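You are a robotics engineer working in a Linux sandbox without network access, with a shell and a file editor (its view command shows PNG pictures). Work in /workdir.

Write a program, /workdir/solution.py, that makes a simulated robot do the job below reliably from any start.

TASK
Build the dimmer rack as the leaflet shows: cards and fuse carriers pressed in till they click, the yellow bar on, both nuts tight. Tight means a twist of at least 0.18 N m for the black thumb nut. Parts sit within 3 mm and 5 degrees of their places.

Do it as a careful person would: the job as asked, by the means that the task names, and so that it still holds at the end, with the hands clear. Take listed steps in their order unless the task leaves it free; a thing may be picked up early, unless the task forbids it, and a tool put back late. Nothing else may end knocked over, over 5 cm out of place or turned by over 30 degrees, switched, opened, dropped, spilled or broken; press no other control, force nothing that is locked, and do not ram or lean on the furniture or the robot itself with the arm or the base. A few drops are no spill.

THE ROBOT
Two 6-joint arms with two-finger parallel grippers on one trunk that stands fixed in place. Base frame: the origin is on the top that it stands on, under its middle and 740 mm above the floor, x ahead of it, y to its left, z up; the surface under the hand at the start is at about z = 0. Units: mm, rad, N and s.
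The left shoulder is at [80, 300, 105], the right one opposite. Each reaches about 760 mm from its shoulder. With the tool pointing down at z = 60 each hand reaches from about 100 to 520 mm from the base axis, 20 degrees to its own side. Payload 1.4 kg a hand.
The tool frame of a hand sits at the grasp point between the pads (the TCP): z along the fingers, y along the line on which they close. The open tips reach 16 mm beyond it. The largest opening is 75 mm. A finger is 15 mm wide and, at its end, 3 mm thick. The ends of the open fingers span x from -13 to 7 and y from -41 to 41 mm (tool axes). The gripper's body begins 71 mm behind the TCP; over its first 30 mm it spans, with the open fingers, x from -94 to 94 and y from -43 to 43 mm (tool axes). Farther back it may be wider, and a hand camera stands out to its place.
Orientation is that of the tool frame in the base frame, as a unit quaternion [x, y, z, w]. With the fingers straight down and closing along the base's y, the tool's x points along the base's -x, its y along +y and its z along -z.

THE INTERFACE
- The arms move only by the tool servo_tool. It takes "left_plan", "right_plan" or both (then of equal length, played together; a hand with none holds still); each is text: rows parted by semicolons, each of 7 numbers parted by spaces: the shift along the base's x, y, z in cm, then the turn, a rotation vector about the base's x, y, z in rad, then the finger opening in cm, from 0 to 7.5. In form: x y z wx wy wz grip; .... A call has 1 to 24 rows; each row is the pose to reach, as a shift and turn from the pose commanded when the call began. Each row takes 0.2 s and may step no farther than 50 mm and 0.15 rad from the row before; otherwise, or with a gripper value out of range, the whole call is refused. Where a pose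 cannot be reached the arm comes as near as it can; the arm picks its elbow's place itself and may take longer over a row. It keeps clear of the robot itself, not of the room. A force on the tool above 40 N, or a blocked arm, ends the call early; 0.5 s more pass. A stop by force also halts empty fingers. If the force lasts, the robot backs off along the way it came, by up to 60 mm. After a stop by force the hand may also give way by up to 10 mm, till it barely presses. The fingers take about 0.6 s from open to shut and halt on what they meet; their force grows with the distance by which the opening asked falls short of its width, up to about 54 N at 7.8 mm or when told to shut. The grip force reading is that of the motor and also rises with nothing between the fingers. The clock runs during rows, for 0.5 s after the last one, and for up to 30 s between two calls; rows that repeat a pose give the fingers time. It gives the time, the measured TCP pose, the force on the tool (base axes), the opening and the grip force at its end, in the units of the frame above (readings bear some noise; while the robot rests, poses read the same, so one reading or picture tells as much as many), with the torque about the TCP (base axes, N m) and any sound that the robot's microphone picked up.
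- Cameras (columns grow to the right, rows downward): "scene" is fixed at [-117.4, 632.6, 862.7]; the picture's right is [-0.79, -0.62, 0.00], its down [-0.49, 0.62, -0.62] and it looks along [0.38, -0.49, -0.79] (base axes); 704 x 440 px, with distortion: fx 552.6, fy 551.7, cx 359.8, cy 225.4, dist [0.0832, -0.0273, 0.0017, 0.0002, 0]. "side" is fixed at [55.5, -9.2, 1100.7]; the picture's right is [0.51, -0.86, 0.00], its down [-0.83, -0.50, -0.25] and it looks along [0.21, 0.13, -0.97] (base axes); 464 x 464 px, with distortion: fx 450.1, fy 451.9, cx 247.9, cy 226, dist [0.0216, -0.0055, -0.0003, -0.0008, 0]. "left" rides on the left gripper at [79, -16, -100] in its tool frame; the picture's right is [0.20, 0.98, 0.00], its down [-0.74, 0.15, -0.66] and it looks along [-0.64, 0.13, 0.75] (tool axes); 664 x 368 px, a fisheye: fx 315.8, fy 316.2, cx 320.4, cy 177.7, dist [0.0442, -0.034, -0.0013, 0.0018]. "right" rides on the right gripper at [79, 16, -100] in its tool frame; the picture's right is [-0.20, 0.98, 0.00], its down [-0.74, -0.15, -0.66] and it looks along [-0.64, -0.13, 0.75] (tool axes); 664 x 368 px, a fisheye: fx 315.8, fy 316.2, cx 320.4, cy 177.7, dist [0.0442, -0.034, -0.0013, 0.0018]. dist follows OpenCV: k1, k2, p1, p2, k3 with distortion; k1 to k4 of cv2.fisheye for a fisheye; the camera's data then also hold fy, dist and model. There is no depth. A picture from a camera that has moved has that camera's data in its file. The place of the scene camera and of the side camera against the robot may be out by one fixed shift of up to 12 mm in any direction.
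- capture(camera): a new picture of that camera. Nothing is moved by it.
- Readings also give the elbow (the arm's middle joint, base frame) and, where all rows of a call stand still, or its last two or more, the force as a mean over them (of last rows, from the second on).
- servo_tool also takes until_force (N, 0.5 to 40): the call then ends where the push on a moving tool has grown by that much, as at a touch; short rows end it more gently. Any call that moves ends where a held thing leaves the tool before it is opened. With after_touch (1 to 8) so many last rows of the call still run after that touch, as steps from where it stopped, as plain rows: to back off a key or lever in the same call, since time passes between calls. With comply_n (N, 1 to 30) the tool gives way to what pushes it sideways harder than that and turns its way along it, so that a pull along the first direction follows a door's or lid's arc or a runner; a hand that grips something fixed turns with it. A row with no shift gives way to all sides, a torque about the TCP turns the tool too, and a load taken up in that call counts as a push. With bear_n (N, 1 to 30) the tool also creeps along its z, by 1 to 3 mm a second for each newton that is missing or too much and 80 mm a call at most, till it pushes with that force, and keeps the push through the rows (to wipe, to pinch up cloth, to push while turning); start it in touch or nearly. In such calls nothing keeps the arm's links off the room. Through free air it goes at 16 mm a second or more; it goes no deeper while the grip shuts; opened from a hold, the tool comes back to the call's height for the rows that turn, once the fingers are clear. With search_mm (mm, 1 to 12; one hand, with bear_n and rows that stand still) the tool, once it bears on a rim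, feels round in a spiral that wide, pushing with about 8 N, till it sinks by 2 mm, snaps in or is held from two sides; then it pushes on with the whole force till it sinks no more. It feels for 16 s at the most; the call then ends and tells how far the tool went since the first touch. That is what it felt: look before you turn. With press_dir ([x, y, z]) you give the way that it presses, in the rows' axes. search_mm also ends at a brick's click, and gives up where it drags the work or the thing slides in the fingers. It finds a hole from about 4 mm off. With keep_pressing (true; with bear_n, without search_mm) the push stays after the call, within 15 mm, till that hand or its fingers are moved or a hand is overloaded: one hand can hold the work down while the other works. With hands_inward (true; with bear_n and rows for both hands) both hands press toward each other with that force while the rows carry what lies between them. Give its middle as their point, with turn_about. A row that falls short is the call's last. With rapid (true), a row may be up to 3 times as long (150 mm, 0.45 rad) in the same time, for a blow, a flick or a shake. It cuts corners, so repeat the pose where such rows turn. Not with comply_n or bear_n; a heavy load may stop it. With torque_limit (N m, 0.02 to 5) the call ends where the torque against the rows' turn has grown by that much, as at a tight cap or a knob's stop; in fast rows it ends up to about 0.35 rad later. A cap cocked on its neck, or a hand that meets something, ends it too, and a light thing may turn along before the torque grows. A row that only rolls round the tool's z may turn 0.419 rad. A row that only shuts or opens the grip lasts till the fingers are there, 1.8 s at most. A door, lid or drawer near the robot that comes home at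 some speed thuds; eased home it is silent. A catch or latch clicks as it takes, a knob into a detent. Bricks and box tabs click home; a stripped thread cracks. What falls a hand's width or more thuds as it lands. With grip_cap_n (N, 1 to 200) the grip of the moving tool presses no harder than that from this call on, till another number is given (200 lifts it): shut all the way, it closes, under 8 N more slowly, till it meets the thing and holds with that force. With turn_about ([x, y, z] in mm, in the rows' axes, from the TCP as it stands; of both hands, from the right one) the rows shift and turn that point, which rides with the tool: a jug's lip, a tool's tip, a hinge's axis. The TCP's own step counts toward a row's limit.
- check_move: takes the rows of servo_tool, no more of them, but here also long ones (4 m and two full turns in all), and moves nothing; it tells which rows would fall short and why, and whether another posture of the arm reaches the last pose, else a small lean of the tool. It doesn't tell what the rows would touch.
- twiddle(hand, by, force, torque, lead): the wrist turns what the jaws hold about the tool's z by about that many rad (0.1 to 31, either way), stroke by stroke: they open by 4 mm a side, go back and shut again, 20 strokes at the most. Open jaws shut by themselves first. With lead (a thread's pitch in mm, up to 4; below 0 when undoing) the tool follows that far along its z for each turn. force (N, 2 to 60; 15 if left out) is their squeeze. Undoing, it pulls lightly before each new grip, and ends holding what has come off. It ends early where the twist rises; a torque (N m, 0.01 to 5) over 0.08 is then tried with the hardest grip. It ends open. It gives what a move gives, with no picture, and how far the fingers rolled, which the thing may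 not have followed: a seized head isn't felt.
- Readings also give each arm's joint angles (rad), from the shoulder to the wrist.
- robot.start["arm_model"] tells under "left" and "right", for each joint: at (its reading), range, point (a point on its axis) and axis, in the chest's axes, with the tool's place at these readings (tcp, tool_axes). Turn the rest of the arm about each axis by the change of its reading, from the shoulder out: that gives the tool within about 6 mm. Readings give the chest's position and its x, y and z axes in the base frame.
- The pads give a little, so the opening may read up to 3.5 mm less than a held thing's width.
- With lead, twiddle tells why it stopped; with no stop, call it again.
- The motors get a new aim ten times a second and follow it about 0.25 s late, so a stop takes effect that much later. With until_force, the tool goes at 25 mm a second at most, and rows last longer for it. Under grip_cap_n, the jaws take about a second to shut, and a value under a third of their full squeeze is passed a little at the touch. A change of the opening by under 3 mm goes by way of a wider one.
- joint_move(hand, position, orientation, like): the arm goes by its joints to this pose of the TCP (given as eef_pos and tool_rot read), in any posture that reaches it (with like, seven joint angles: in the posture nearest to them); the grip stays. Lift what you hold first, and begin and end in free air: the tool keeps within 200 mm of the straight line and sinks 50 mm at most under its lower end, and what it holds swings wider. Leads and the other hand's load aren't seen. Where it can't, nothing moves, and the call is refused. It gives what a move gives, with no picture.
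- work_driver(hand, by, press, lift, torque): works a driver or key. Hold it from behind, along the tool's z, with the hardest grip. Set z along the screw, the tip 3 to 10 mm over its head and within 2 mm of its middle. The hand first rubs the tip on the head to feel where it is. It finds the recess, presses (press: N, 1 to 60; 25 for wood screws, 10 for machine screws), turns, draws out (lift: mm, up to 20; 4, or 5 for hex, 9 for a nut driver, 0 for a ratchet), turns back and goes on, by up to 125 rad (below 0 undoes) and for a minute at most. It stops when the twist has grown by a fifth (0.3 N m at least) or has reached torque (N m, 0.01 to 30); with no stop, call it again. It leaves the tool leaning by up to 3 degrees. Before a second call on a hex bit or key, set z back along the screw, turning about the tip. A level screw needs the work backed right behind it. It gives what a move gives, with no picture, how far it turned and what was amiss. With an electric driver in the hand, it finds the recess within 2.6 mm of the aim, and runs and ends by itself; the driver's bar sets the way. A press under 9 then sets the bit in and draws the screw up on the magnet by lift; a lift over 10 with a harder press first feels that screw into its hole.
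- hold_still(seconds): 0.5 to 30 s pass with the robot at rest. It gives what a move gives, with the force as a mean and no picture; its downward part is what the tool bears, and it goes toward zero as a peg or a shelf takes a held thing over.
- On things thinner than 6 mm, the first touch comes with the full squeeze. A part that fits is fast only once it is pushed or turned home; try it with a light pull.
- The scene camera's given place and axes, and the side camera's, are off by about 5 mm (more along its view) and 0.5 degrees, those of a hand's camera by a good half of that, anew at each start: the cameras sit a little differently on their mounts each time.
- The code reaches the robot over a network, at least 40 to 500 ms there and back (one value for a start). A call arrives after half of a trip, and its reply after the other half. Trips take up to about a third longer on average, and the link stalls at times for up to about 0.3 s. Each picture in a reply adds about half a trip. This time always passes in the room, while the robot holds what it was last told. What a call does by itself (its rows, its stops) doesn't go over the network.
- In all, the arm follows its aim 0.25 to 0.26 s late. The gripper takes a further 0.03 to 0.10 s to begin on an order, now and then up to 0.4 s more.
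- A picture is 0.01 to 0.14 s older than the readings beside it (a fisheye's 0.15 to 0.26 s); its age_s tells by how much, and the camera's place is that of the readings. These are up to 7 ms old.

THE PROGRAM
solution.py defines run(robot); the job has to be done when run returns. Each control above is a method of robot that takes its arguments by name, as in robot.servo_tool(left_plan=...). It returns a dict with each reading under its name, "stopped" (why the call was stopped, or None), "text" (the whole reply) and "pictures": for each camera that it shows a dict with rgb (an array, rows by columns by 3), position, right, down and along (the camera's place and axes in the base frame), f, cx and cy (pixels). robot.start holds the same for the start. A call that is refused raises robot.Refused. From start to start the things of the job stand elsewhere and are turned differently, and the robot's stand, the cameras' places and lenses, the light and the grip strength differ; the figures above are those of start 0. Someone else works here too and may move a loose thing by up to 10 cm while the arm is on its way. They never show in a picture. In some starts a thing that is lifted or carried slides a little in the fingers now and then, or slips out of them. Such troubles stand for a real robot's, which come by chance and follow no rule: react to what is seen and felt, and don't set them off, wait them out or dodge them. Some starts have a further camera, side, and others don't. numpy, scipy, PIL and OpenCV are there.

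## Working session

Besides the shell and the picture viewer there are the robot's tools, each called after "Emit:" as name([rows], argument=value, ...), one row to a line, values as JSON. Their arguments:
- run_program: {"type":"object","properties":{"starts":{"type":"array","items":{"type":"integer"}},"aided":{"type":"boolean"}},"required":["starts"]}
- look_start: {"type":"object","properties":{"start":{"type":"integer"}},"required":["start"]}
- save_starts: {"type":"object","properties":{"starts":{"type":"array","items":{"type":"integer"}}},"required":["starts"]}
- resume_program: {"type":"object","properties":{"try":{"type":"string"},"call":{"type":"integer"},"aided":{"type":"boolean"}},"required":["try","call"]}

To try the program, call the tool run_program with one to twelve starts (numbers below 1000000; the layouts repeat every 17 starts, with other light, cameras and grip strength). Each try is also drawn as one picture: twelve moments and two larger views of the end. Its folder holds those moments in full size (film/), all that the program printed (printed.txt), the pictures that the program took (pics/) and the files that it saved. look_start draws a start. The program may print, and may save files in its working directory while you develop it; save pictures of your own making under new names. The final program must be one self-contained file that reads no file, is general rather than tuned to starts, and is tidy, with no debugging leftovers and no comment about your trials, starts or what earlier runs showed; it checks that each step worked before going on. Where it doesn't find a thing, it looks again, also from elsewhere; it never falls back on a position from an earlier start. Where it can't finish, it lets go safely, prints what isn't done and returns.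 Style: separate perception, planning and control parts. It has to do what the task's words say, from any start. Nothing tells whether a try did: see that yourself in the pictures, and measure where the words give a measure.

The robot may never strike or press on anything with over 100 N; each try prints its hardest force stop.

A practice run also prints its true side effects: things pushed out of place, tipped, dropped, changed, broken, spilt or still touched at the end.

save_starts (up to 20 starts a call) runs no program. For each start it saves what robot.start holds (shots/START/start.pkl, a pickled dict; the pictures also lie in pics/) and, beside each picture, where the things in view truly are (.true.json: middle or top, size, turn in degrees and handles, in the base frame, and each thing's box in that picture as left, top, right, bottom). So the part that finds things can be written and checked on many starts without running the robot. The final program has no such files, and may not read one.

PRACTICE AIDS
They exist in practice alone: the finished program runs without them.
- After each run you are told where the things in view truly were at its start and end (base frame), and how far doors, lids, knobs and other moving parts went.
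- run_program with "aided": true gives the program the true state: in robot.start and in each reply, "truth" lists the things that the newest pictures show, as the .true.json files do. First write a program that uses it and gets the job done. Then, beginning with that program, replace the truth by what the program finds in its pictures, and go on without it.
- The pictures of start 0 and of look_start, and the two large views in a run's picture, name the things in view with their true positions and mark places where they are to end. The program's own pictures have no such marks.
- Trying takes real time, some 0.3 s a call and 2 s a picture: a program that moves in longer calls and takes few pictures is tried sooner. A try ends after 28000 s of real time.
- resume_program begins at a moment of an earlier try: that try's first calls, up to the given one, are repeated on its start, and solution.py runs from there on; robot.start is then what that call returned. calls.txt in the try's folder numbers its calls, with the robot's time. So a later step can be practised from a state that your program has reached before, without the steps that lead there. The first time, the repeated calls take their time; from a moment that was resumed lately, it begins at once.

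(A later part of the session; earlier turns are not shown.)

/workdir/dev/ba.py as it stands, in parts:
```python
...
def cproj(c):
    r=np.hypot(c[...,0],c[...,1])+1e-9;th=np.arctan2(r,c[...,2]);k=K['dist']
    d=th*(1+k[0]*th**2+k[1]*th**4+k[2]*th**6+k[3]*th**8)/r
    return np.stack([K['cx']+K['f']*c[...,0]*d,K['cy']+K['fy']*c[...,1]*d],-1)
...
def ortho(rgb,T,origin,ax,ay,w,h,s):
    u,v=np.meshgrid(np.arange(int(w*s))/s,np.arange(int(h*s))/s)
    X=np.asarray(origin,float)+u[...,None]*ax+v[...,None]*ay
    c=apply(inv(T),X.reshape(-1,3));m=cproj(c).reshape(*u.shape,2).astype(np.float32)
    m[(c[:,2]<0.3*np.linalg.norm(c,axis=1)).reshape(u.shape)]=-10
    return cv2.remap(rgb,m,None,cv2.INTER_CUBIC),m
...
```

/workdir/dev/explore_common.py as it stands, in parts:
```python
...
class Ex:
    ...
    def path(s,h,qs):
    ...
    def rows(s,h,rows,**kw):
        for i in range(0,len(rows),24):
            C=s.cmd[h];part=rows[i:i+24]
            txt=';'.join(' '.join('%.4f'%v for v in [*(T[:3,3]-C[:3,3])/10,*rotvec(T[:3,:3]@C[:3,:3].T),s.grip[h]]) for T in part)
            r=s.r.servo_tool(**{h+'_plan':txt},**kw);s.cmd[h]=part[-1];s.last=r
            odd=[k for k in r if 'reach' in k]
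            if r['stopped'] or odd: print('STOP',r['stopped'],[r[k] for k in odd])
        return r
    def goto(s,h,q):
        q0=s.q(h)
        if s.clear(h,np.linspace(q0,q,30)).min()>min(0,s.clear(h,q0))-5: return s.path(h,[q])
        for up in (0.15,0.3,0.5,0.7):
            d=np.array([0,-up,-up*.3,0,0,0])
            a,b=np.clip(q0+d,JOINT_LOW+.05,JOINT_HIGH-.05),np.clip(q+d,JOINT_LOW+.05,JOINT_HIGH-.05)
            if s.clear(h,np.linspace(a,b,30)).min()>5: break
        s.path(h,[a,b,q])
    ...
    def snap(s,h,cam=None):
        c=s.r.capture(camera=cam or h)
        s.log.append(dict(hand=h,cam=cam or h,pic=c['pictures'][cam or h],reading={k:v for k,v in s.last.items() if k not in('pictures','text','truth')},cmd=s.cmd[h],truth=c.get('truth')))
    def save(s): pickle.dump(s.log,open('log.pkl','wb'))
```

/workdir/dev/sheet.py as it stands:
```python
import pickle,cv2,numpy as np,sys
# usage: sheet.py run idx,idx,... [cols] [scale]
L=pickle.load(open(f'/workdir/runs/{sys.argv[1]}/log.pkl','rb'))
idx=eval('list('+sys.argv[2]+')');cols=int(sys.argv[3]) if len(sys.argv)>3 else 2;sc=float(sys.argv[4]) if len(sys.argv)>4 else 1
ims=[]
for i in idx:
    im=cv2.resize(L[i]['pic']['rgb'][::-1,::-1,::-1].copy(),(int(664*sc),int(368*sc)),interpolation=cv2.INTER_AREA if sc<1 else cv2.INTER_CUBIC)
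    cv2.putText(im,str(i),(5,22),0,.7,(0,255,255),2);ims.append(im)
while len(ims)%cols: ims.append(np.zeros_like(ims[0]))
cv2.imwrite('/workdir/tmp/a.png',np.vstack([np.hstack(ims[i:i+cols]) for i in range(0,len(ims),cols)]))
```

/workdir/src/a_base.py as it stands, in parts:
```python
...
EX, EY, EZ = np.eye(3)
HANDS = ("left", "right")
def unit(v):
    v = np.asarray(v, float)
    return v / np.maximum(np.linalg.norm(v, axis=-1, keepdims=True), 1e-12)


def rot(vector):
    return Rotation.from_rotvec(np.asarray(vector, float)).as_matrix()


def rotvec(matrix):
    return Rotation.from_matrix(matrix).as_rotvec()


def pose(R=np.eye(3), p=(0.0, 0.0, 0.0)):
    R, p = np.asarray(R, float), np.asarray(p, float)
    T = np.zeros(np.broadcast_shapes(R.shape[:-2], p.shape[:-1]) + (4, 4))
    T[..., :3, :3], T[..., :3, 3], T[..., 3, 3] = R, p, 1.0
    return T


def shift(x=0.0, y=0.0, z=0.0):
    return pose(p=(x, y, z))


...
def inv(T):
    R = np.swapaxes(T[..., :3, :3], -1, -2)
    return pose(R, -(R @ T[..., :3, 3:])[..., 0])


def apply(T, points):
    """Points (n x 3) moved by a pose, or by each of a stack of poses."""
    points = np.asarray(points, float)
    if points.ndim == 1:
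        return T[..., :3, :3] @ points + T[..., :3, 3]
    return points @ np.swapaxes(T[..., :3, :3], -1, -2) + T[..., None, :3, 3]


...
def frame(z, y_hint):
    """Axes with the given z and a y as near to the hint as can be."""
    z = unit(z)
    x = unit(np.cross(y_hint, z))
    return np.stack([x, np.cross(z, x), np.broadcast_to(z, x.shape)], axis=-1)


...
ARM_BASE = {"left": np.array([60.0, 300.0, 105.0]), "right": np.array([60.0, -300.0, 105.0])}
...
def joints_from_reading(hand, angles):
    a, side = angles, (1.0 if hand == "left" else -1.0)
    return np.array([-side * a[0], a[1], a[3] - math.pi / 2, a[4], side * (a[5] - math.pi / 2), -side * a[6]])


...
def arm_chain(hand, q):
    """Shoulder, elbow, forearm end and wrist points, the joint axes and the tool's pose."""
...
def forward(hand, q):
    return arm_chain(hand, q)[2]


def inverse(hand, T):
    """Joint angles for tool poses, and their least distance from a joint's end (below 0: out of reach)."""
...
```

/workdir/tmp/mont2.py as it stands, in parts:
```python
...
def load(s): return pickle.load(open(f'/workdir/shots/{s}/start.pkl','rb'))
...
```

```bash
cd /workdir; cat > dev/gauge.py <<'E'
__name__='x'
exec(open('/workdir/dev/ba.py').read())
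from scipy.optimize import least_squares
def samp(im,uv):
    sh=uv.shape[:-1];m=uv.reshape(-1,uv.shape[-2],2).astype(np.float32)
    return cv2.remap(im,m,None,cv2.INTER_LINEAR).reshape(*sh,-1)
run=sys.argv[1];L=pickle.load(open(f'/workdir/runs/{run}/log.pkl','rb'));B=pickle.load(open(f'/workdir/runs/{run}/ba.pkl','rb'))
c=np.array([t for e in L for t in e['truth'] if t['name']=='rack kitting board'][0]['centre']);c[2]=8
cs=[c+[a*150,b*380,0] for a,b in((1,1),(-1,1),(-1,-1),(1,-1))]
P=[];Dn=[]
for k in range(4):
    a,b=cs[k],cs[(k+1)%4];n=int(np.linalg.norm(b-a)/5);P.append(a+np.linspace(.02,.98,n)[:,None]*(b-a));Dn.append(np.tile(unit(b-a),(n,1)))
P=np.concatenate(P);Dn=np.concatenate(Dn)
def cams(x): return pose(rot(x[3:6]/300)@B['T'][:,:3,:3],c+(1+x[6]/300)*(B['T'][:,:3,3]-c)@rot(x[3:6]/300).T+x[:3])
x=np.zeros(7)
for rng in(24,16,10,6,3,2):
    T=cams(x);obs=[]
    for k,i in enumerate(B['ids']):
        if B['good'][k]<60: continue
        Ti=inv(T[k]);u=cproj(apply(Ti,P));t=unit(cproj(apply(Ti,P+Dn))-u);n=np.stack([t[:,1],-t[:,0]],1)
        o=cproj(apply(Ti,P+np.cross(Dn,EZ)))-u;n*=np.sign((n*o).sum(1))[:,None]
        ok=(u[:,0]>40)&(u[:,0]<620)&(u[:,1]>5)&(u[:,1]<360)&(apply(Ti,P)[:,2]>0)
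        s=np.arange(-rng-2,rng+2.01,.25);pr=samp(L[i]['pic']['rgb'].astype(np.float32),u[:,None]+s[:,None]*n[:,None])
        red=pr[...,0];g=red[:,:-4]-red[:,4:];b=g[:,6:-6].argmax(1)+6;ar=np.arange(len(P))
        ok&=(g[ar,b]>20)&(red[ar,b-4]>95)
        far=samp(L[i]['pic']['rgb'].astype(np.float32),(u+(s[b+2]+14)[:,None]*n)[:,None])[:,0];ok&=far[:,2]>far[:,0]*1.25
        for j in np.where(ok)[0]: obs.append((k,j,*(u[j]+s[b[j]+2]*n[j]),*n[j]))
    obs=np.array(obs);k=obs[:,0].astype(int);j=obs[:,1].astype(int)
    f=lambda x:((cproj((inv(cams(x))[k]@np.c_[P[j],np.ones(len(j))][...,None])[:,:3,0])-obs[:,2:4])*obs[:,4:]).sum(1)
    x=least_squares(f,x,loss='cauchy',f_scale=max(.4,rng/6)).x;print(rng,len(obs),x,np.median(abs(f(x))))
T=cams(x);B['Tg']=T;B['Xg']=c+(1+x[6]/300)*(B['X']-c)@rot(x[3:6]/300).T+x[:3];B['c']=c;pickle.dump(B,open(f'/workdir/runs/{run}/ba.pkl','wb'))
for k,i in enumerate(B['ids']):
    if B['good'][k]>100:
        h=L[i]['cam'];q=joints_from_reading(h,L[i]['reading'][h+'_joint angles']);Tt=forward(h,q);true=T[k]@inv(B['Tp'][k])@Tt
        print(i,h[0],q,'dp',true[:3,3]-Tt[:3,3],'dq deg',np.degrees(inverse(h,true)[0]-q))
E
python3 dev/gauge.py 004_start12; python3 dev/gauge.py 004_start0 | head -30
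```

```text
24 3086 [ 2.24  0.93  1.56  3.53 -8.65  6.31  1.79] 0.24466738835353494
16 3179 [ 2.27  1.11  1.57  3.53 -8.54  6.3   1.84] 0.24662733773114576
10 3238 [ 2.28  1.19  1.52  3.49 -8.57  6.28  1.84] 0.2465573574821047
6 3199 [ 2.3   1.24  1.5   3.46 -8.53  6.26  1.86] 0.24651868384486703
3 3176 [ 2.31  1.27  1.49  3.43 -8.54  6.23  1.87] 0.2443776129919415
2 3171 [ 2.32  1.33  1.46  3.41 -8.52  6.24  1.89] 0.24658478943674136
2 l [-0.37  0.13  0.22  0.15 -0.13 -1.87] dp [-9.75 -3.29 13.77] dq deg [-2.05 -3.29  2.98 -2.66  3.93 -2.29]
3 l [-0.08  0.55 -0.4   0.48 -0.4  -1.53] dp [-7.81 -4.33 10.22] dq deg [-1.24 -4.35  5.91 -4.51  3.07 -2.3 ]
4 l [-0.48  0.65 -0.31  0.03 -0.05 -1.99] dp [-12.52  -6.12  13.76] dq deg [-1.99 -3.17  4.46 -3.91  3.7  -1.96]
5 l [-0.69  0.74 -0.33  0.58  0.89  1.29] dp [-13.64  -4.84  13.  ] dq deg [-1.77 -2.86  3.64 -2.9   3.02 -2.86]
6 l [-0.53  0.67 -0.45  0.49 -0.02 -1.37] dp [-9.55 -8.59  9.84] dq deg [-2.13 -3.53  5.42 -4.66  3.68 -2.4 ]
8 l [-0.71 -0.33  0.48  0.8  -0.09 -1.63] dp [-7.71 -6.82  9.66] dq deg [-4.44 -2.82  1.06 -1.41  5.13 -4.49]
9 l [-0.84  0.17 -0.26  1.35  0.01  0.32] dp [-4.53 -4.58  6.1 ] dq deg [-2.31 -2.56  2.21 -2.75  3.35 -3.39]
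10 l [-0.88 -0.03  0.    1.28 -0.    1.49] dp [-2.16 -4.85  8.82] dq deg [-2.46 -1.75  1.02 -2.52  3.37 -3.6 ]
11 l [-0.25  0.26 -0.04  1.32 -0.7  -1.96] dp [-4.59 -3.88  2.12] dq deg [-1.7  -3.07  2.18 -2.99  2.82 -2.92]
12 l [-0.55  0.37 -0.32  1.42 -0.22 -1.34] dp [-3.94 -6.41  3.57] dq deg [-2.3  -3.32  3.19 -3.44  3.01 -3.9 ]
13 l [-0.73  0.51 -0.48  1.09 -0.35 -0.98] dp [-6.42 -6.7   3.08] dq deg [-2.2  -3.44  4.6  -4.45  3.91 -3.22]
14 l [-0.4   0.21 -0.15  1.36 -0.21 -0.62] dp [-4.22 -3.98  2.85] dq deg [-2.1  -3.64  3.21 -3.16  3.04 -3.25]
15 l [-1.29  0.27 -0.04  1.28  0.45  0.23] dp [-9.96 -8.93  5.17] dq deg [-3.06 -0.98  0.55 -1.38  3.09 -4.33]
16 l [ 0.17  0.19 -0.08  1.45 -0.43  1.67] dp [-1.6   9.42  2.95] dq deg [ 0.63 -2.56  2.28 -2.56  1.98 -0.66]
17 l [-0.29 -0.14  0.28  1.08  0.14  0.15] dp [-4.53  0.44  8.66] dq deg [-1.34 -3.59  1.78 -1.26  2.61 -2.65]
19 l [-0.45 -0.07  0.27  1.23  0.24  1.72] dp [ 0.15 -1.73 12.22] dq deg [-1.53 -2.21  0.44 -1.28  2.31 -2.65]
20 l [ 0.09  0.13  0.37  0.46 -0.46  1.83] dp [-3.54  5.64 10.22] dq deg [ 0.09 -2.82  2.16 -2.18  1.7  -1.43]
21 l [-0.07  0.61 -0.39  1.18  0.04 -0.01] dp [-3.04  0.78  4.64] dq deg [-0.59 -4.24  5.68 -4.54  2.18 -1.87]
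24 l [ 0.47 -0.02  0.44  0.9  -0.24  0.43] dp [-7.98  7.58  4.5 ] dq deg [ 1.28 -3.52  2.48 -1.62  1.42 -0.02]
28 r [ 0.36  0.55 -0.26  1.09 -0.18  0.07] dp [-0.   -6.83 -4.08] dq deg [-1.1   1.53 -1.52  1.85  0.65 -0.42]
33 r [ 0.29  0.04  0.41  1.1   0.33 -1.55] dp [ 0.61 -6.17 -3.68] dq deg [-1.32  0.99 -0.19  0.56  0.13 -0.77]
35 r [ 0.34  0.27  0.02  1.15  0.4  -1.1 ] dp [ 0.33 -6.77 -3.35] dq deg [-1.04  1.04 -0.65  1.34  0.03 -0.61]
36 r [0.   0.27 0.31 0.96 0.55 1.08] dp [ 1.67 -0.2   0.1 ] dq deg [-0.42  1.39 -1.24  1.33  1.01 -0.06]
42 r [ 0.23  0.5  -0.27  1.47  0.85  0.54] dp [ 3.63 -1.65  1.32] dq deg [-0.5   1.5  -2.01  1.98  0.44 -0.34]
43 r [ 0.3   0.25 -0.    1.28  0.72  1.99] dp [ 4.03 -3.24 -2.36] dq deg [-0.86  1.19 -0.71  0.94  0.68 -0.29]
24 3739 [ 1.58  1.04  2.36 -0.72 -5.18 -0.34 -1.39] 0.2456298650251043
16 3850 [ 1.58  1.08  2.34 -0.73 -5.27 -0.34 -1.41] 0.25130486037500577
10 3870 [ 1.6   1.1   2.29 -0.75 -5.26 -0.34 -1.39] 0.2480520766268246
6 3820 [ 1.61  1.14  2.28 -0.77 -5.24 -0.34 -1.37] 0.2482608281295498
3 3794 [ 1.64  1.31  2.27 -0.79 -5.15 -0.33 -1.29] 0.23983514240664794
2 3796 [ 1.67  1.39  2.24 -0.79 -5.09 -0.33 -1.25] 0.2473853574186371
2 l [ 0.01  0.02  0.32  0.21 -0.46 -1.66] dp [-2.9  -0.82 -0.06] dq deg [-0.07 -0.64  0.89 -0.54 -0.11  0.07]
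3 l [ 0.2   0.53 -0.36  0.51 -0.53 -1.34] dp [-1.96 -2.99 -0.14] dq deg [-0.2  -0.51  0.97 -0.59 -0.28 -0.03]
4 l [-0.23  0.69 -0.73  0.69 -0.2  -1.45] dp [-1.89 -1.44 -1.61] dq deg [-0.12 -0.55  1.31 -0.76 -0.2   0.18]
5 l [ 0.18  0.5  -0.19  0.62 -0.51 -0.84] dp [-2.41 -1.49 -0.5 ] dq deg [-0.03 -0.62  1.24 -0.81 -0.37  0.09]
6 l [-0.25  0.47 -0.12  0.45 -0.2  -1.29] dp [-2.59 -1.48 -0.92] dq deg [-0.15 -0.4   0.89 -0.58 -0.25  0.17]
8 l [-0.28 -0.49  0.56  0.96 -0.33 -1.26] dp [-3.92 -1.27 -0.41] dq deg [-0.59 -0.98  0.75 -0.23  0.07 -0.1 ]
9 l [-0.58 -0.08 -0.01  1.35 -0.07  0.57] dp [ 0.28  2.61 -0.91] dq deg [ 0.56 -0.55  0.75 -0.42 -0.24  0.58]
10 l [ 0.27 -0.18  0.65  1.12 -0.99 -1.73] dp [-0.84 -2.    2.84] dq deg [-0.34 -0.73  0.22 -0.48 -0.42 -0.26]
11 l [-0.04  0.13  0.03  1.47 -0.55 -1.94] dp [ 0.19 -1.9   1.86] dq deg [-0.23 -0.51  0.33 -0.71 -0.33 -0.18]
12 l [-1.15  0.14  0.16  1.38  0.63  1.42] dp [ 2.19 -0.51  0.2 ] dq deg [ 0.39 -0.01 -0.16 -0.46 -0.1   0.43]
13 l [-0.54  0.27 -0.16  1.07 -0.43 -0.78] dp [-2.95  0.41 -1.18] dq deg [-0.2  -0.63  1.05 -0.48  0.06  0.13]
14 l [-0.08  0.14 -0.05  1.42 -0.24 -0.3 ] dp [-2.29  0.12 -0.13] dq deg [ 0.09 -0.76  0.9  -0.41 -0.25  0.31]
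15 l [-1.2   0.14  0.15  1.41  0.46  0.48] dp [ 1.87  0.46 -0.24] dq deg [ 0.42 -0.37  0.31 -0.63 -0.03  0.35]
16 l [ 0.39  0.27 -0.18  1.46 -0.37  1.68] dp [1.92 2.11 0.36] dq deg [ 0.39  0.02 -0.06 -0.44 -0.38  0.46]
17 l [ 0.09 -0.19  0.32  1.07  0.01  0.52] dp [-2.15  0.95  0.  ] dq deg [ 0.5  -0.75  0.64 -0.22 -0.52  0.43]
18 l [ 0.08  0.06  0.08  1.24  0.26 -1.27] dp [-1.64 -2.96  0.14] dq deg [-0.15 -0.65  0.69 -0.29 -0.66 -0.03]
19 l [-0.19  0.12  0.17  1.28  0.42  1.54] dp [ 1.35  1.65 -0.13] dq deg [ 0.56 -0.2   0.06 -0.56 -0.47  0.54]
21 l [0.52 0.17 0.24 0.82 0.05 0.65] dp [-1.01  1.17 -0.8 ] dq deg [ 0.61 -0.15  0.28 -0.21 -0.97  0.77]
24 l [ 0.09 -0.12  0.25  1.05 -0.07 -0.03] dp [-2.56  0.92 -0.  ] dq deg [ 0.46 -0.81  0.78 -0.25 -0.49  0.35]
27 r [ 0.56  0.24 -0.03  1.25  0.33 -1.15] dp [2.11 6.79 1.65] dq deg [ 1.1  -1.78  1.97 -3.05 -0.49 -2.08]
29 r [ 0.34  0.52 -0.3   1.46  0.31  0.87] dp [ 2.    3.96 -1.67] dq deg [ 0.86 -1.27  1.55 -3.17 -0.42 -2.46]
36 r [ 0.88 -0.41  0.75  0.72  0.1  -1.11] dp [-2.95  8.46  5.93] dq deg [ 2.75 -1.6   0.87 -1.79 -1.67 -1.31]
38 r [ 0.55 -0.86  0.79  0.86 -0.08 -2.05] dp [-4.82  5.49  8.72] dq deg [ 3.46 -2.28  0.57 -0.63 -2.66 -0.92]
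39 r [ 0.58 -0.86  0.79  0.84 -0.13 -2.05] dp [-5.7   5.17  9.97] dq deg [ 3.41 -2.57  0.56 -0.57 -2.57 -1.08]
```

```bash
cd /workdir; cat > dev/kfit.py <<'E'
__name__='x'
exec(open('/workdir/dev/ba.py').read())
from scipy.optimize import least_squares
def X6(x): return pose(rot(np.radians(x[3:])),x[:3])
def torque(h,q):
    pts,ax,T=arm_chain(h,q);tip=apply(T,np.array([30.,0,-100]))
    cm=[(pts[:,0]+pts[:,1])/2,(pts[:,1]+pts[:,2])/2,pts[:,2],pts[:,3],tip];m=[1.2,1.0,.4,.4,.8]
    org=[pts[:,0],pts[:,0],pts[:,1],pts[:,2],pts[:,3],pts[:,3]];first=[0,0,1,3,4,4]
    return np.stack([sum((np.cross(cm[k]-org[j],[0,0,-9.81e-3*m[k]])*ax[:,j]).sum(1) for k in range(first[j],5)) for j in range(6)],1)
for run in sys.argv[1:]:
  L=pickle.load(open(f'/workdir/runs/{run}/log.pkl','rb'));B=pickle.load(open(f'/workdir/runs/{run}/ba.pkl','rb'))
  for h in HANDS:
    ks=[k for k,i in enumerate(B['ids']) if B['good'][k]>60 and L[i]['cam']==h]
    Tp=B['Tp'][ks];Tg=B['Tg'][ks];q=np.array([joints_from_reading(h,L[B['ids'][k]]['reading'][h+'_joint angles']) for k in ks])
    Ms=inv(forward(h,q))@Tp;M=pose(Rotation.from_matrix(Ms[:,:3,:3]).mean().as_matrix(),Ms[:,:3,3].mean(0));q=inverse(h,Tp@inv(M))[0];tau=torque(h,q)
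    print(run,h,len(ks))
    for name,use in(('off+cam',[0,1]),('+base',[0,1,2]),('+sag',[0,1,3]),('+base+sag',[0,1,2,3]),('+gain',[0,1,4]),('base+gain',[0,1,2,4]),('base+sag+gain',[0,1,2,3,4])):
        def f(x):
            P=np.zeros((5,6));P[use]=x.reshape(-1,6)
            T=shift(*ARM_BASE[h])@X6(P[2])@shift(*-ARM_BASE[h])@forward(h,q+np.radians(P[0]+P[3]*tau+P[4]*q))@M@X6(P[1])
            return np.r_[(T[:,:3,3]-Tg[:,:3,3]).ravel(),200*rotvec(T[:,:3,:3]@np.swapaxes(Tg[:,:3,:3],1,2)).ravel(),(P*np.array([[.1]*6,[.2]*3+[2]*3,[.05]*3+[.2]*3,[.3]*6,[.2]*6]))[use].ravel()]
        r=least_squares(f,np.zeros(6*len(use)),loss='soft_l1');n=3*len(ks)
        print('  %-14s pos %.2f rot %.2f deg'%(name,r.fun[:n].std(),np.degrees(r.fun[n:2*n].std()/200)),*r.x.reshape(-1,6))
E
python3 dev/kfit.py 004_start12 004_start0
```

```text
004_start12 left 21
  off+cam        pos 3.34 rot 0.33 deg [-1.47 -1.62  2.91 -4.23  2.87 -2.43] [  2.26   2.29 -10.24  -0.18  -0.05  -0.11]
  +base          pos 0.75 rot 0.17 deg [-0.49  0.63 -0.36 -2.7   2.31 -1.8 ] [ 2.09 -0.42 -4.35 -0.19  0.06 -0.01] [-13.14  -0.94  -0.15  -0.08  -0.63  -0.12]
  +sag           pos 3.26 rot 0.32 deg [-1.51 -3.23  5.19 -3.88  2.87 -2.49] [ 2.17  1.61 -8.27 -0.25 -0.09 -0.15] [-0.    0.15 -0.4   0.19 -0.11  0.73]
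  +base+sag      pos 0.63 rot 0.13 deg [-0.51  0.19 -0.35 -2.94  2.33 -1.8 ] [ 2.09 -0.72 -4.51  0.11  0.07  0.01] [-12.44  -1.14   0.5   -0.19  -0.82  -0.13] [0.   0.05 0.06 0.25 0.57 0.06]
  +gain          pos 2.21 rot 0.46 deg [-0.99 -2.36  2.69 -3.4   2.86 -2.41] [ 1.51  0.94 -6.46 -0.2  -0.18 -0.21] [ 1.34  0.93 -0.42 -0.11  0.36 -0.16]
  base+gain      pos 0.62 rot 0.12 deg [-0.52  0.51 -0.15 -2.43  2.31 -1.84] [ 2.18 -0.69 -4.13 -0.1   0.05 -0.02] [-12.24  -1.     0.03  -0.18  -0.86  -0.13] [ 0.02  0.46  0.15 -0.29 -0.42 -0.04]
  base+sag+gain  pos 0.61 rot 0.12 deg [-0.52  0.22 -0.18 -2.56  2.31 -1.84] [ 2.14 -0.71 -4.19 -0.05  0.06 -0.01] [-12.27  -0.96   0.38  -0.19  -0.87  -0.13] [ 0.    0.05  0.02 -0.02  0.12 -0.02] [ 0.02  0.02  0.13 -0.24 -0.38 -0.04]
004_start12 right 9
  off+cam        pos 1.94 rot 0.21 deg [-1.12  1.06 -1.4   1.84  0.54 -0.61] [ 1.35 -2.65  1.18  0.37 -0.12 -0.15]
  +base          pos 0.47 rot 0.13 deg [-0.41  0.73  0.92  0.68  0.91  0.05] [ 0.43 -1.78  0.52  0.29 -0.09 -0.1 ] [ 7.63 -2.91  0.46 -0.19 -1.13 -0.1 ]
  +sag           pos 1.64 rot 0.18 deg [-1.03  1.62 -4.62  1.41  0.65 -0.47] [ 0.64 -2.03 -0.31  0.73 -0.25 -0.24] [-0.   -0.07  0.69  0.34  0.55 -1.27]
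  +base+sag      pos 0.41 rot 0.08 deg [-0.41  0.57  0.24  0.66  0.96  0.1 ] [ 0.2  -1.84 -0.13  0.67 -0.17 -0.15] [ 7.76 -2.78  0.22 -0.05 -1.31 -0.1 ] [ 0.    0.03  0.14  0.54  0.77 -0.54]
  +gain          pos 1.24 rot 0.29 deg [-0.95  1.07 -1.32  1.37  0.7  -0.54] [ 1.18 -1.9   0.13  0.43 -0.16 -0.18] [-0.44  0.31  1.18  0.22 -0.37  0.11]
  base+gain      pos 0.38 rot 0.08 deg [-0.49  0.6   0.99  1.67  0.89  0.02] [ 0.43 -2.09  0.84  0.33 -0.09 -0.09] [ 8.79 -1.91 -1.    0.09 -1.41 -0.12] [ 0.18  0.27 -0.09 -0.59 -0.48 -0.  ]
  base+sag+gain  pos 0.37 rot 0.06 deg [-0.55  0.59 -0.46  1.8   0.85 -0.04] [ 0.33 -2.16  0.85  0.31 -0.1  -0.1 ] [ 8.71 -1.34 -1.52  0.13 -1.38 -0.14] [ 0.   -0.02  0.26 -0.14 -0.04  0.3 ] [ 0.25  0.54  0.03 -0.56 -0.51 -0.  ]
004_start0 left 21
  off+cam        pos 0.73 rot 0.20 deg [ 0.06 -0.24  0.36 -0.45 -0.34  0.2 ] [ 1.75 -1.08 -1.34  0.05  0.08  0.03]
  +base          pos 0.62 rot 0.17 deg [ 0.1   0.05 -0.22  0.02 -0.41  0.23] [ 1.75 -1.44 -1.    0.04  0.1   0.04] [-0.64 -0.01 -1.78  0.04 -0.21  0.02]
  +sag           pos 0.64 rot 0.17 deg [ 0.07 -0.55  0.32 -0.46 -0.34  0.21] [ 1.62 -1.19 -1.44  0.25  0.06  0.01] [-0.    0.04 -0.    0.3   0.3   0.09]
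  +base+sag      pos 0.50 rot 0.11 deg [ 0.12 -0.19 -0.59 -0.09 -0.4   0.26] [ 1.66 -1.57 -1.39  0.36  0.09  0.03] [ 0.17 -0.23 -1.64 -0.03 -0.48  0.03] [0.   0.04 0.1  0.38 0.63 0.09]
  +gain          pos 0.59 rot 0.18 deg [ 0.09 -0.33  0.25  0.04 -0.37  0.21] [ 1.63 -1.42 -0.98  0.11  0.04 -0.01] [ 0.12  0.36  0.07 -0.32 -0.13 -0.07]
  base+gain      pos 0.49 rot 0.13 deg [ 0.11  0.06 -0.22  0.65 -0.47  0.25] [ 1.65 -1.6  -0.9   0.12  0.06  0.01] [ 0.1  -0.03 -2.13  0.02 -0.46  0.03] [-0.01  0.37  0.05 -0.44 -0.36 -0.05]
  base+sag+gain  pos 0.47 rot 0.11 deg [ 0.12  0.23 -1.06 -0.1  -0.44  0.26] [ 1.65 -1.69 -1.33  0.32  0.09  0.04] [ 0.2  -0.14 -1.53 -0.02 -0.51  0.03] [-0.   -0.03  0.19  0.37  0.41 -0.02] [ 0.    0.69  0.16  0.03 -0.24 -0.04]
004_start0 right 12
  off+cam        pos 2.52 rot 0.26 deg [ 1.27 -0.88  2.21 -3.94 -0.75 -2.32] [ 1.95  8.13 -5.54  0.13  0.15  0.07]
  +base          pos 0.52 rot 0.13 deg [ 0.05  0.2  -0.23 -2.45 -0.04 -3.18] [ 1.95  1.92 -1.03 -0.08 -0.04 -0.09] [-8.53  0.28 -1.73 -0.22 -0.22  0.01]
  +sag           pos 2.10 rot 0.25 deg [ 1.3  -1.07  6.6  -4.08 -0.94 -1.99] [ 1.76  8.14 -4.92 -0.24  0.33  0.2 ] [-0.    0.02 -0.78  0.12 -0.26 -1.4 ]
  +base+sag      pos 0.52 rot 0.12 deg [-0.01  0.09 -0.04 -2.61 -0.13 -3.26] [ 2.    1.67 -1.11 -0.02  0.04 -0.03] [-8.17  1.3  -0.8  -0.03 -0.4  -0.  ] [-0.    0.03  0.03 -0.03  0.33 -0.15]
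  +gain          pos 1.72 rot 0.34 deg [ 1.14 -0.94  2.95 -4.92 -0.94 -2.03] [ 2.43  8.46 -5.21 -0.17  0.41  0.23] [ 0.18 -0.13 -1.24  0.68  0.41  0.19]
  base+gain      pos 0.45 rot 0.10 deg [-0.19  0.36  0.15 -2.73  0.01 -3.38] [ 1.78  0.55 -0.1  -0.18  0.07  0.01] [-7.99  1.81  0.67 -0.04 -0.62 -0.05] [ 0.2   0.67  0.38  0.13 -0.4  -0.09]
  base+sag+gain  pos 0.43 rot 0.10 deg [-0.19  1.16 -0.52 -2.78  0.1  -3.33] [ 1.64 -0.07  0.34 -0.13  0.06  0.  ] [-7.79  1.68  1.13 -0.04 -0.76 -0.05] [ 0.   -0.15  0.14  0.21  0.1   0.1 ] [ 0.22  1.86  0.29  0.22 -0.43 -0.07]
```

```bash
cd /workdir; cat > dev/mos.py <<'E'
__name__='x'
exec(open('/workdir/dev/ba.py').read())
import warnings;warnings.simplefilter('ignore')
VIEWS=[]
for run in('004_start12','004_start0'):
    L=pickle.load(open(f'/workdir/runs/{run}/log.pkl','rb'));B=pickle.load(open(f'/workdir/runs/{run}/ba.pkl','rb'));mask={}
    for h in HANDS:
        st=np.stack([e['pic']['rgb'].max(2) for e in L if e['cam']==h]);mask[h]=1-cv2.dilate((np.percentile(st,90,axis=0)<95).astype(np.uint8),np.ones((7,7)))
    for k,i in enumerate(B['ids']):
        if B['good'][k]>=18: VIEWS.append(dict(name=(run[9:],i),T=shift(-B['c'][0],-B['c'][1])@B['Tg'][k],rgb=L[i]['pic']['rgb'],mask=mask[L[i]['cam']],good=B['good'][k],c=B['c']))
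def V(*n): return [v for v in VIEWS if v['name']==n][0]
def mosaic(views,origin,ax,ay,w,h,s,step=10,gamma=.7,mincos=.0):
    st=[];n=np.cross(ay,ax)
    for v in views:
        o,m=ortho(v['rgb'],v['T'],origin,ax,ay,w,h,s);o=o.astype(np.float32);o[cv2.remap(v['mask'],m,None,cv2.INTER_NEAREST)==0]=np.nan
        if unit(v['T'][:3,3]-(origin+ax*w/2+ay*h/2))@n>mincos or len(views)==1: st.append(o)
    im=np.nan_to_num(np.nanmedian(st,0));im=(255*(im/255)**gamma).astype(np.uint8)[...,::-1].copy()
    for d,ln,hor in((ax,w,1),(ay,h,0)):
        o=np.dot(origin,abs(d));sg=d.sum()
        for val in range(-500,500,step):
            p=int(round((val-o)*sg*s))
            if 0<=p<ln*s:
                big=val%(step*(2 if s*step>25 else 5))==0
                if hor:
                    cv2.line(im,(p,0),(p,10 if big else 5),(0,255,255))
                    if big: cv2.putText(im,str(val),(p-10,22),0,.38,(0,255,255))
                else:
                    cv2.line(im,(0,p),(10 if big else 5,p),(0,255,255))
                    if big: cv2.putText(im,str(val),(12,p+4),0,.38,(0,255,255))
    return im
E
cat > tmp/g.py <<'E'
exec(open('/workdir/dev/mos.py').read())
G=[v for v in VIEWS if v['good']>60]
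a=mosaic(G,np.array([160,390,8.]),-EY,-EX,780,320,1.8,mincos=.5)
b=mosaic(G,np.array([160,390,44.]),-EY,-EX,780,320,1.8,mincos=.4)
cv2.imwrite('tmp/a.png',np.vstack([a,b]))
E
python3 tmp/g.py
```

```text
(no output)
```

View /workdir/tmp/a.png

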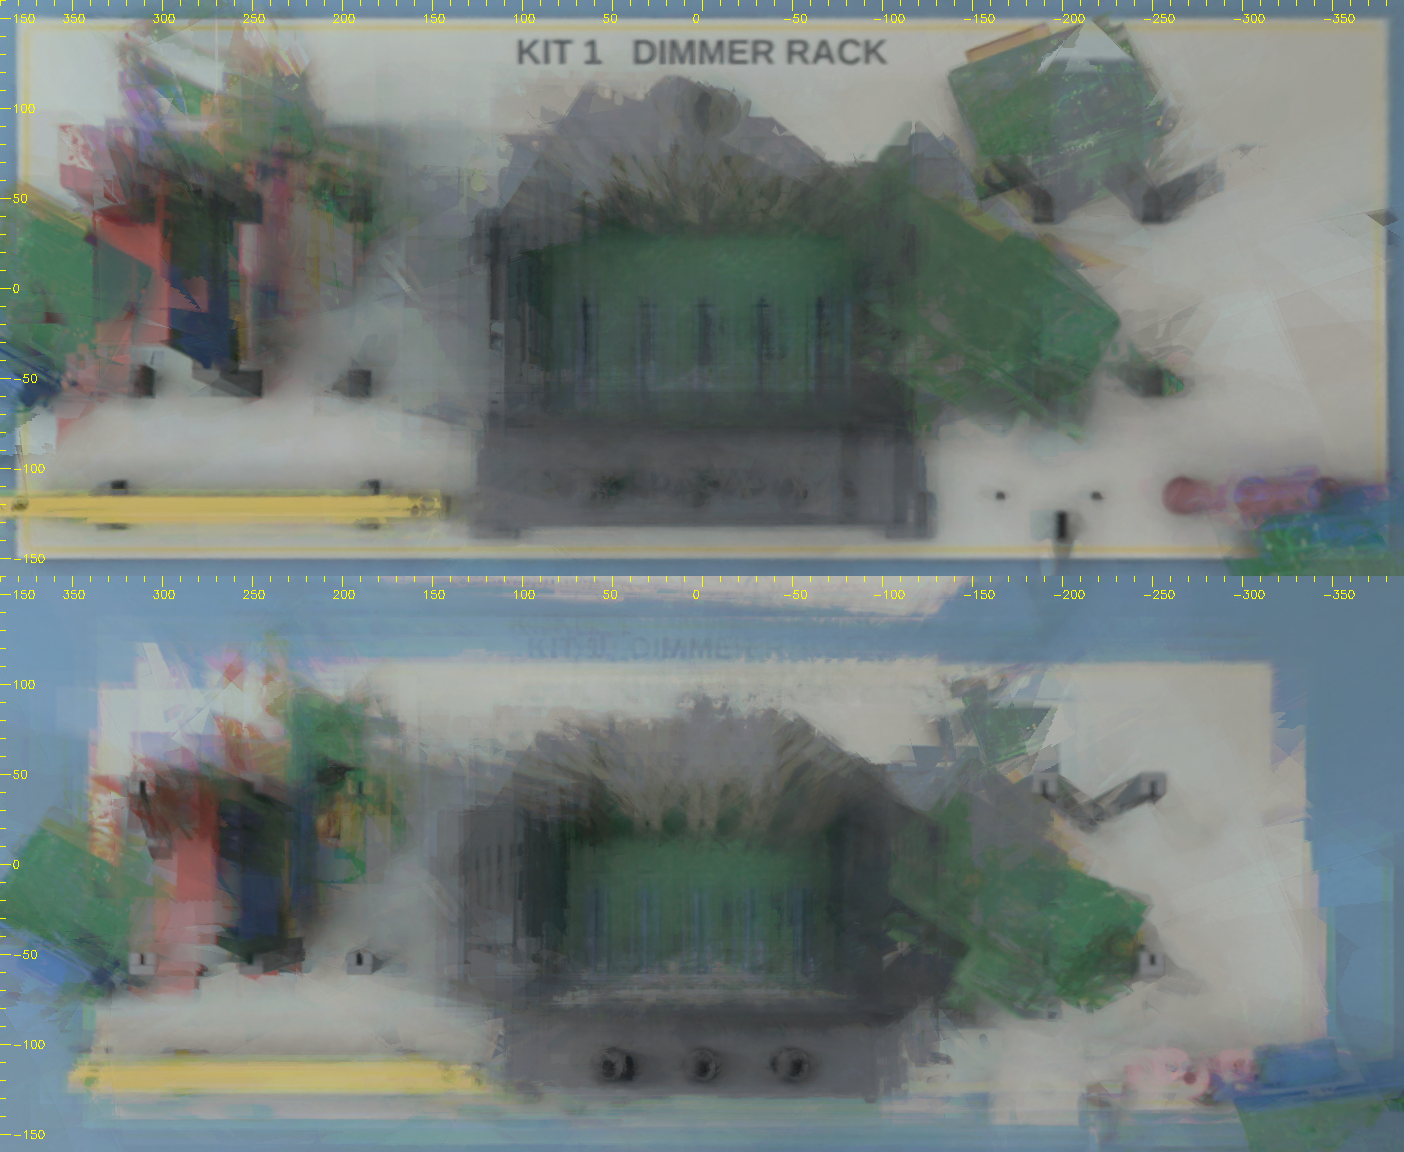

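```bash
cd /workdir; cat > tmp/g.py <<'E'
exec(open('/workdir/dev/mos.py').read())
G=[v for v in VIEWS if v['good']>60]
# plane sweep for heights
def sweep(x,y,w,h,zs):
    out=[]
    for z in zs:
        st=[]
        for v in G:
            if unit(v['T'][:3,3]-[x,y,z])[2]<.6 or np.linalg.norm(v['T'][:3,3]-[x,y,z])>300: continue
            o,m=ortho(v['rgb'].mean(2).astype(np.float32),v['T'],np.array([x+h/2,y+w/2,z]),-EY,-EX,w,h,2)
            if cv2.remap(v['mask'],m,None,cv2.INTER_NEAREST).min()>0:
                o=o-o.mean();st.append(o.ravel()/np.linalg.norm(o))
        S=np.array(st)@np.array(st).T if len(st)>2 else np.zeros((2,2));out.append(np.percentile(S[np.triu_indices(len(S),1)],75))
    k=np.argmax(out);return zs[k],round(float(out[k]),2)
for n,a in dict(cheekL=(25,105,24,24),cheekR=(25,-105,24,24),rail=(-70,0,100,14),rail2=(28,0,100,14),socket=(-112,0,24,24),socket2=(-112,50,24,24),conn=(-25,0,80,40),pink=(-115,-265,24,24),post=(44,-250,14,14),base=(-125,110,20,20)).items(): print(n,sweep(*a,np.arange(6,125,1.)))
a=mosaic(G,np.array([45,130,99.]),-EY,-EX,260,135,4,mincos=.55)
cv2.imwrite('tmp/a.png',a)
E
python3 tmp/g.py
```

```text
cheekL (np.float64(102.0), 0.93)
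cheekR (np.float64(102.0), 0.99)
rail (np.float64(100.0), 0.8)
rail2 (np.float64(100.0), 0.83)
socket (np.float64(53.0), 0.68)
socket2 (np.float64(51.0), 0.74)
conn (np.float64(29.0), 0.63)
pink (np.float64(31.0), 0.87)
post (np.float64(123.0), 0.84)
base (np.float64(51.0), 0.63)
```

```bash
cd /workdir; cat > tmp/g.py <<'E'
exec(open('/workdir/dev/mos.py').read())
G=[v for v in VIEWS if v['good']>60 and np.linalg.norm(v['T'][:3,3]-[-20,0,100])<260]
a=mosaic(G,np.array([45,130,101.]),-EY,-EX,260,135,5,mincos=.6)
b=mosaic([V('0',27)],np.array([-145,-120,130.]),EX,-EZ,195,130,3.33)
c=mosaic([V('0',15)],np.array([-78,97,130.]),-EY,-EZ,195,130,3.33)
cv2.imwrite('tmp/a.png',np.vstack([a[:,:1298],np.hstack([b,c])]))
E
python3 tmp/g.py
```

```text
(no output)
```

View /workdir/tmp/a.png

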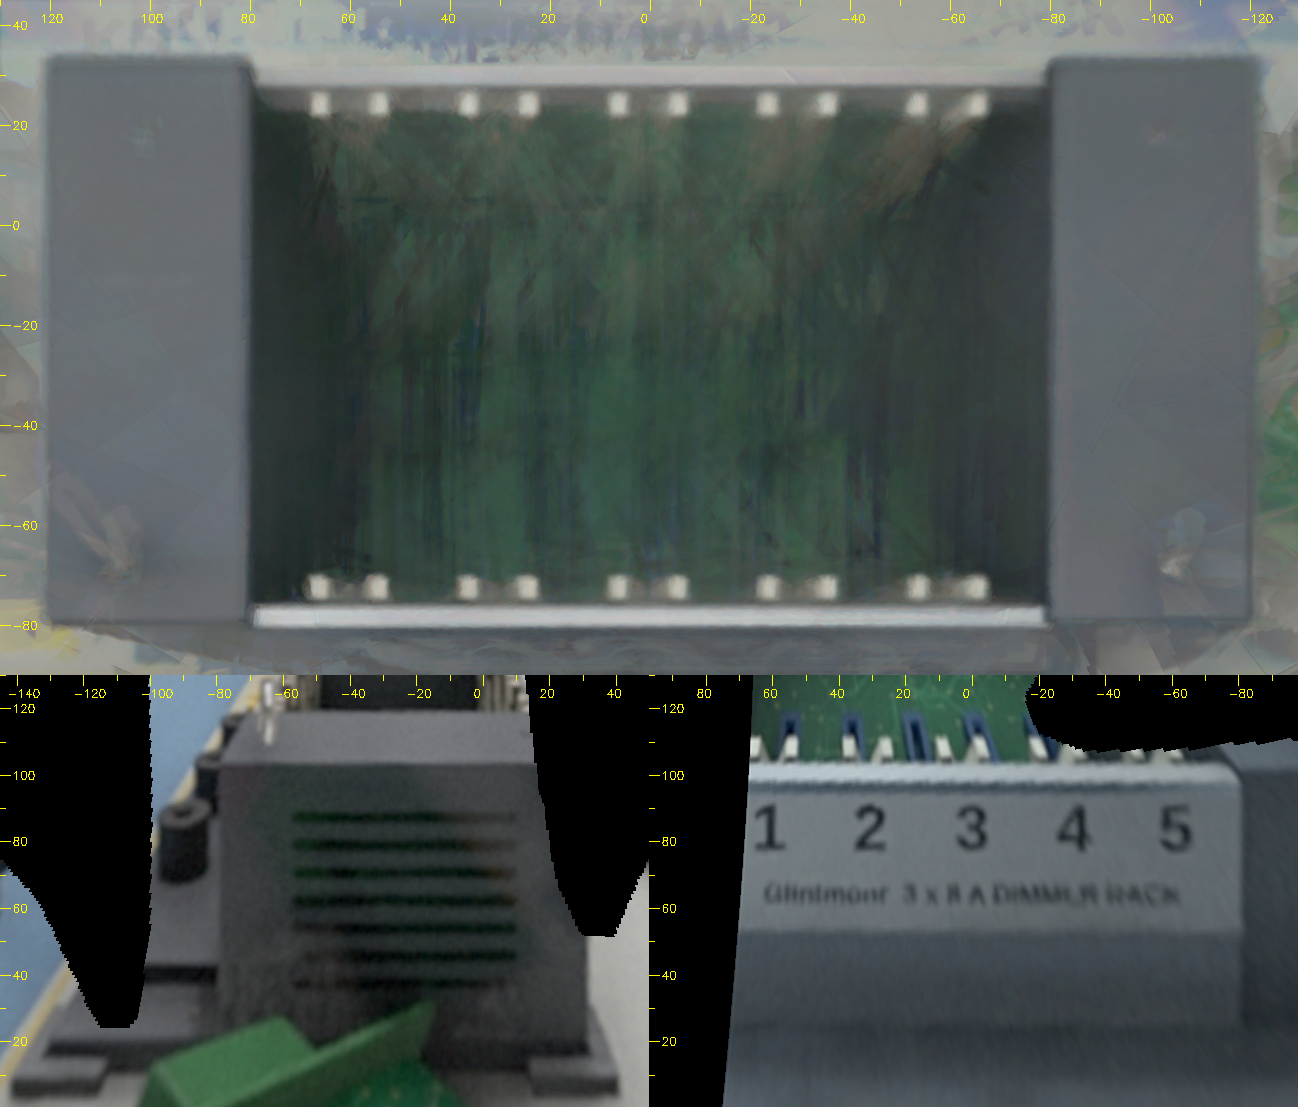

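```bash
cd /workdir
cat > tmp/g.py <<'E'
exec(open('/workdir/dev/mos.py').read())
# power card in stand, tilted ~2.3 deg
a=mosaic([V('0',16)],np.array([62,251,120.]),-EX,-EZ,130,118,5)
b=mosaic([V('0',18)],np.array([-70,249,120.]),EX,-EZ,130,118,5)
c=mosaic([V('0',19),V('12',19),V('0',25),V('12',16),V('12',17)],np.array([62,222,93.]),-EX,EY,130,50,5)
d=mosaic([V('0',19),V('12',19),V('0',25),V('12',16),V('12',17)],np.array([62,222,110.5]),-EX,EY,130,50,5)
cv2.imwrite('tmp/a.png',np.vstack([np.hstack([a,b]),np.hstack([c,d])]))
E
python3 tmp/g.py; python3 dev/sheet.py 004_start12 "range(16,31)" 3 0.65; cp tmp/a.png tmp/b.png; python3 tmp/g.py
```

```text
(no output)
```

View /workdir/tmp/a.png

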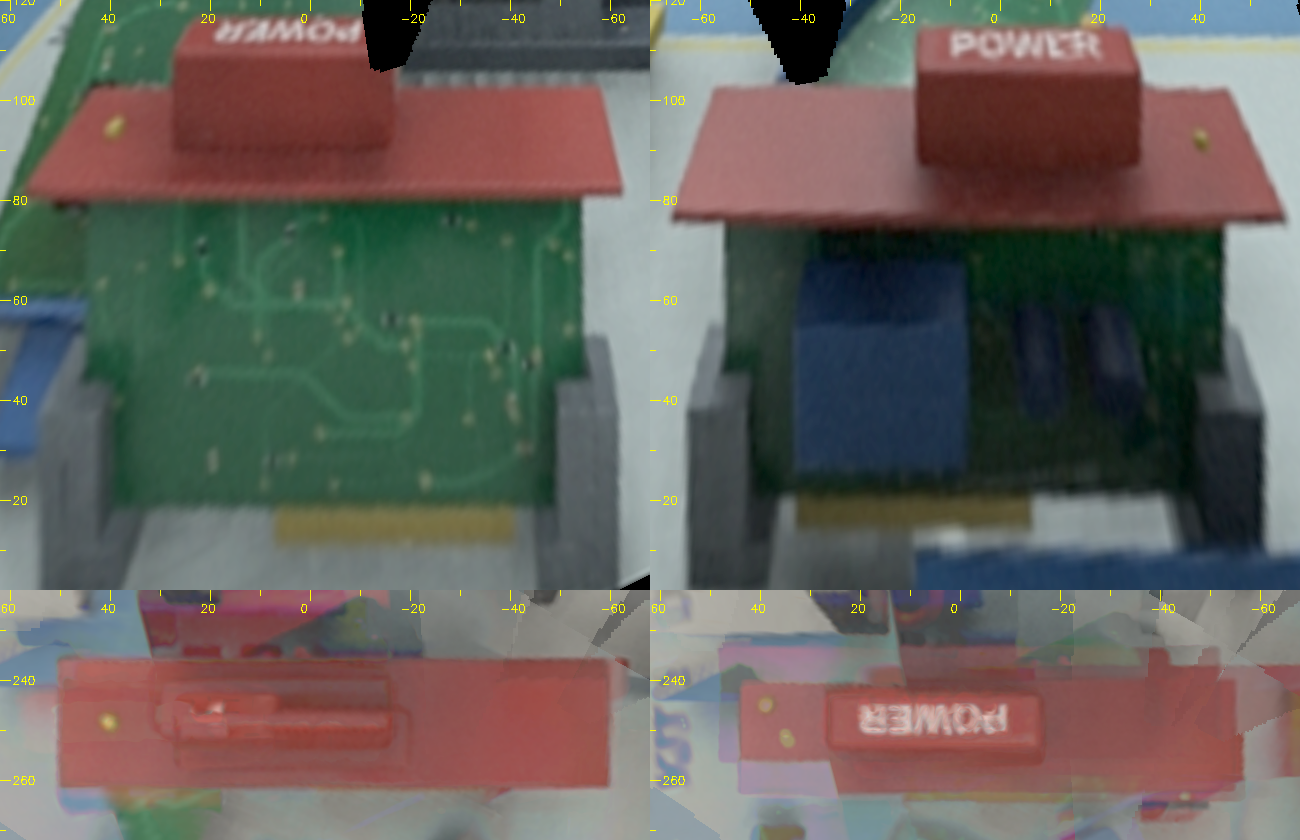

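```bash
cd /workdir; cat > dev/ex2.py <<'E'
def run(robot):
    e=Ex(robot);D=math.radians
    for h in HANDS: e.goto(h,e.home[h])
    for h in HANDS:
        e.goto(h,np.array([0.0,0.0,-0.3,0.3,0,0]))
        for g in (7.5,5,2.5,0):
            e.grip[h]=g;e.rows(h,[e.cmd[h]]*2);e.snap(h)
    e.grip['left']=7.5
    # right camera looks along +y at left gripper
    cam=pose(frame(unit([0.25,1,-0.15]),[-0.0,0,1]),[330,-130,330])
    best=None
    for a in np.arange(-3.1,3.2,.1):
        d=unit([0.35,1,-0.1]);R=frame(d,EZ)@rot(EZ*a)@frame(unit([0,-.25,1]),EY).T
        T=pose(R,np.array([400,130,300])-d*270)@inv(e.mount['right']);q,m=inverse('right',T)
        if best is None or m>best[0]: best=(m,q)
    print(best);e.goto('right',best[1])
    tgt=np.array([400,130,300.])
    for z,rolls in ((unit([1,-0.35,0]),(-2,-1.57,-.8,0,.8,1.57,2)),(unit([.6,-1,-.1]),(0,1.57)),(unit([1,-.35,-1]),(0,-1.57,1.57))):
        for r in rolls:
            R=frame(z,np.cross(EZ,z))@rot(EZ*r);T=pose(R,tgt+R@[0,0,70]+R@[30,0,0]);q,m=inverse('left',T)
            print(round(float(m),2),end=' ')
            if m<0.03: continue
            e.path('left',[q]);e.snap('right')
    e.save()
E
cat src/a_base.py dev/explore_common.py dev/ex2.py > solution.py
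```

```text
(no output)
```

Emit:
run_program(starts=[0], aided=true)

```text
start 0: the program ran to its end; ended at 62 s after 45 calls; force stops 0; side effects: none; picture: runs/005_start0/film.png
truly, at the start (base frame, mm): locking bar middle [255.0, 367.0, 23.0], turned -90.0 degrees; power card middle [370.0, 364.0, 60.0], turned -90.0 degrees; triac card middle [365.0, 481.0, 20.0], turned 151.0 degrees; control card middle [348.0, -69.0, 36.0], turned -154.0 degrees; triac card middle [231.0, -231.0, 28.0], turned 7.0 degrees; triac card middle [414.0, 314.0, 43.0], turned 90.0 degrees; fuse carrier middle [179.0, 76.0, 20.0], turned 116.0 degrees; fuse carrier middle [158.0, -37.0, 20.0], turned 29.0 degrees; fuse carrier middle [232.0, -84.0, 16.0], turned 90.0 degrees; black thumb nut middle [252.0, -341.0, 8.0], turned -17.0 degrees; black thumb nut middle [470.0, 109.0, 16.0], turned 91.0 degrees; dimmer rack case middle [325.0, 115.0, 66.0], turned -90.0 degrees; rack kitting board middle [375.0, 115.0, 22.0], turned -90.0 degrees; leaflet middle [660.0, 159.0, 133.0], turned -96.0 degrees
truly, at the end (base frame, mm): locking bar middle [255.0, 367.0, 23.0], turned -90.0 degrees; power card middle [370.0, 364.0, 60.0], turned -90.0 degrees; triac card middle [365.0, 481.0, 20.0], turned 151.0 degrees; control card middle [348.0, -69.0, 36.0], turned -154.0 degrees; triac card middle [231.0, -231.0, 28.0], turned 7.0 degrees; triac card middle [414.0, 314.0, 43.0], turned 90.0 degrees; fuse carrier middle [179.0, 76.0, 20.0], turned 116.0 degrees; fuse carrier middle [158.0, -37.0, 20.0], turned 29.0 degrees; fuse carrier middle [232.0, -84.0, 16.0], turned 90.0 degrees; black thumb nut middle [252.0, -341.0, 8.0], turned -17.0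 degrees; black thumb nut middle [470.0, 109.0, 16.0], turned 91.0 degrees; dimmer rack case middle [325.0, 115.0, 66.0], turned -90.0 degrees; leaflet middle [660.0, 159.0, 133.0], turned -96.0 degrees; rack kitting board middle [375.0, 115.0, 22.0], turned -90.0 degrees
(np.float64(0.9986019048778487), array([ 0.95969309, -0.226698  ,  0.12370497,  0.51480702, -0.08064515,
       -1.0608981 ]))
0.06 0.49 0.81 0.83 0.82 0.49 0.06 0.8 0.42 0.78 0.41 0.63
```

```bash
cd /workdir; ls runs; python3 dev/sheet.py 005_start0 "[0,2,3]+list(range(8,20))" 3 0.68
```

```text
003_start0
004_start0
004_start12
005_start0
```

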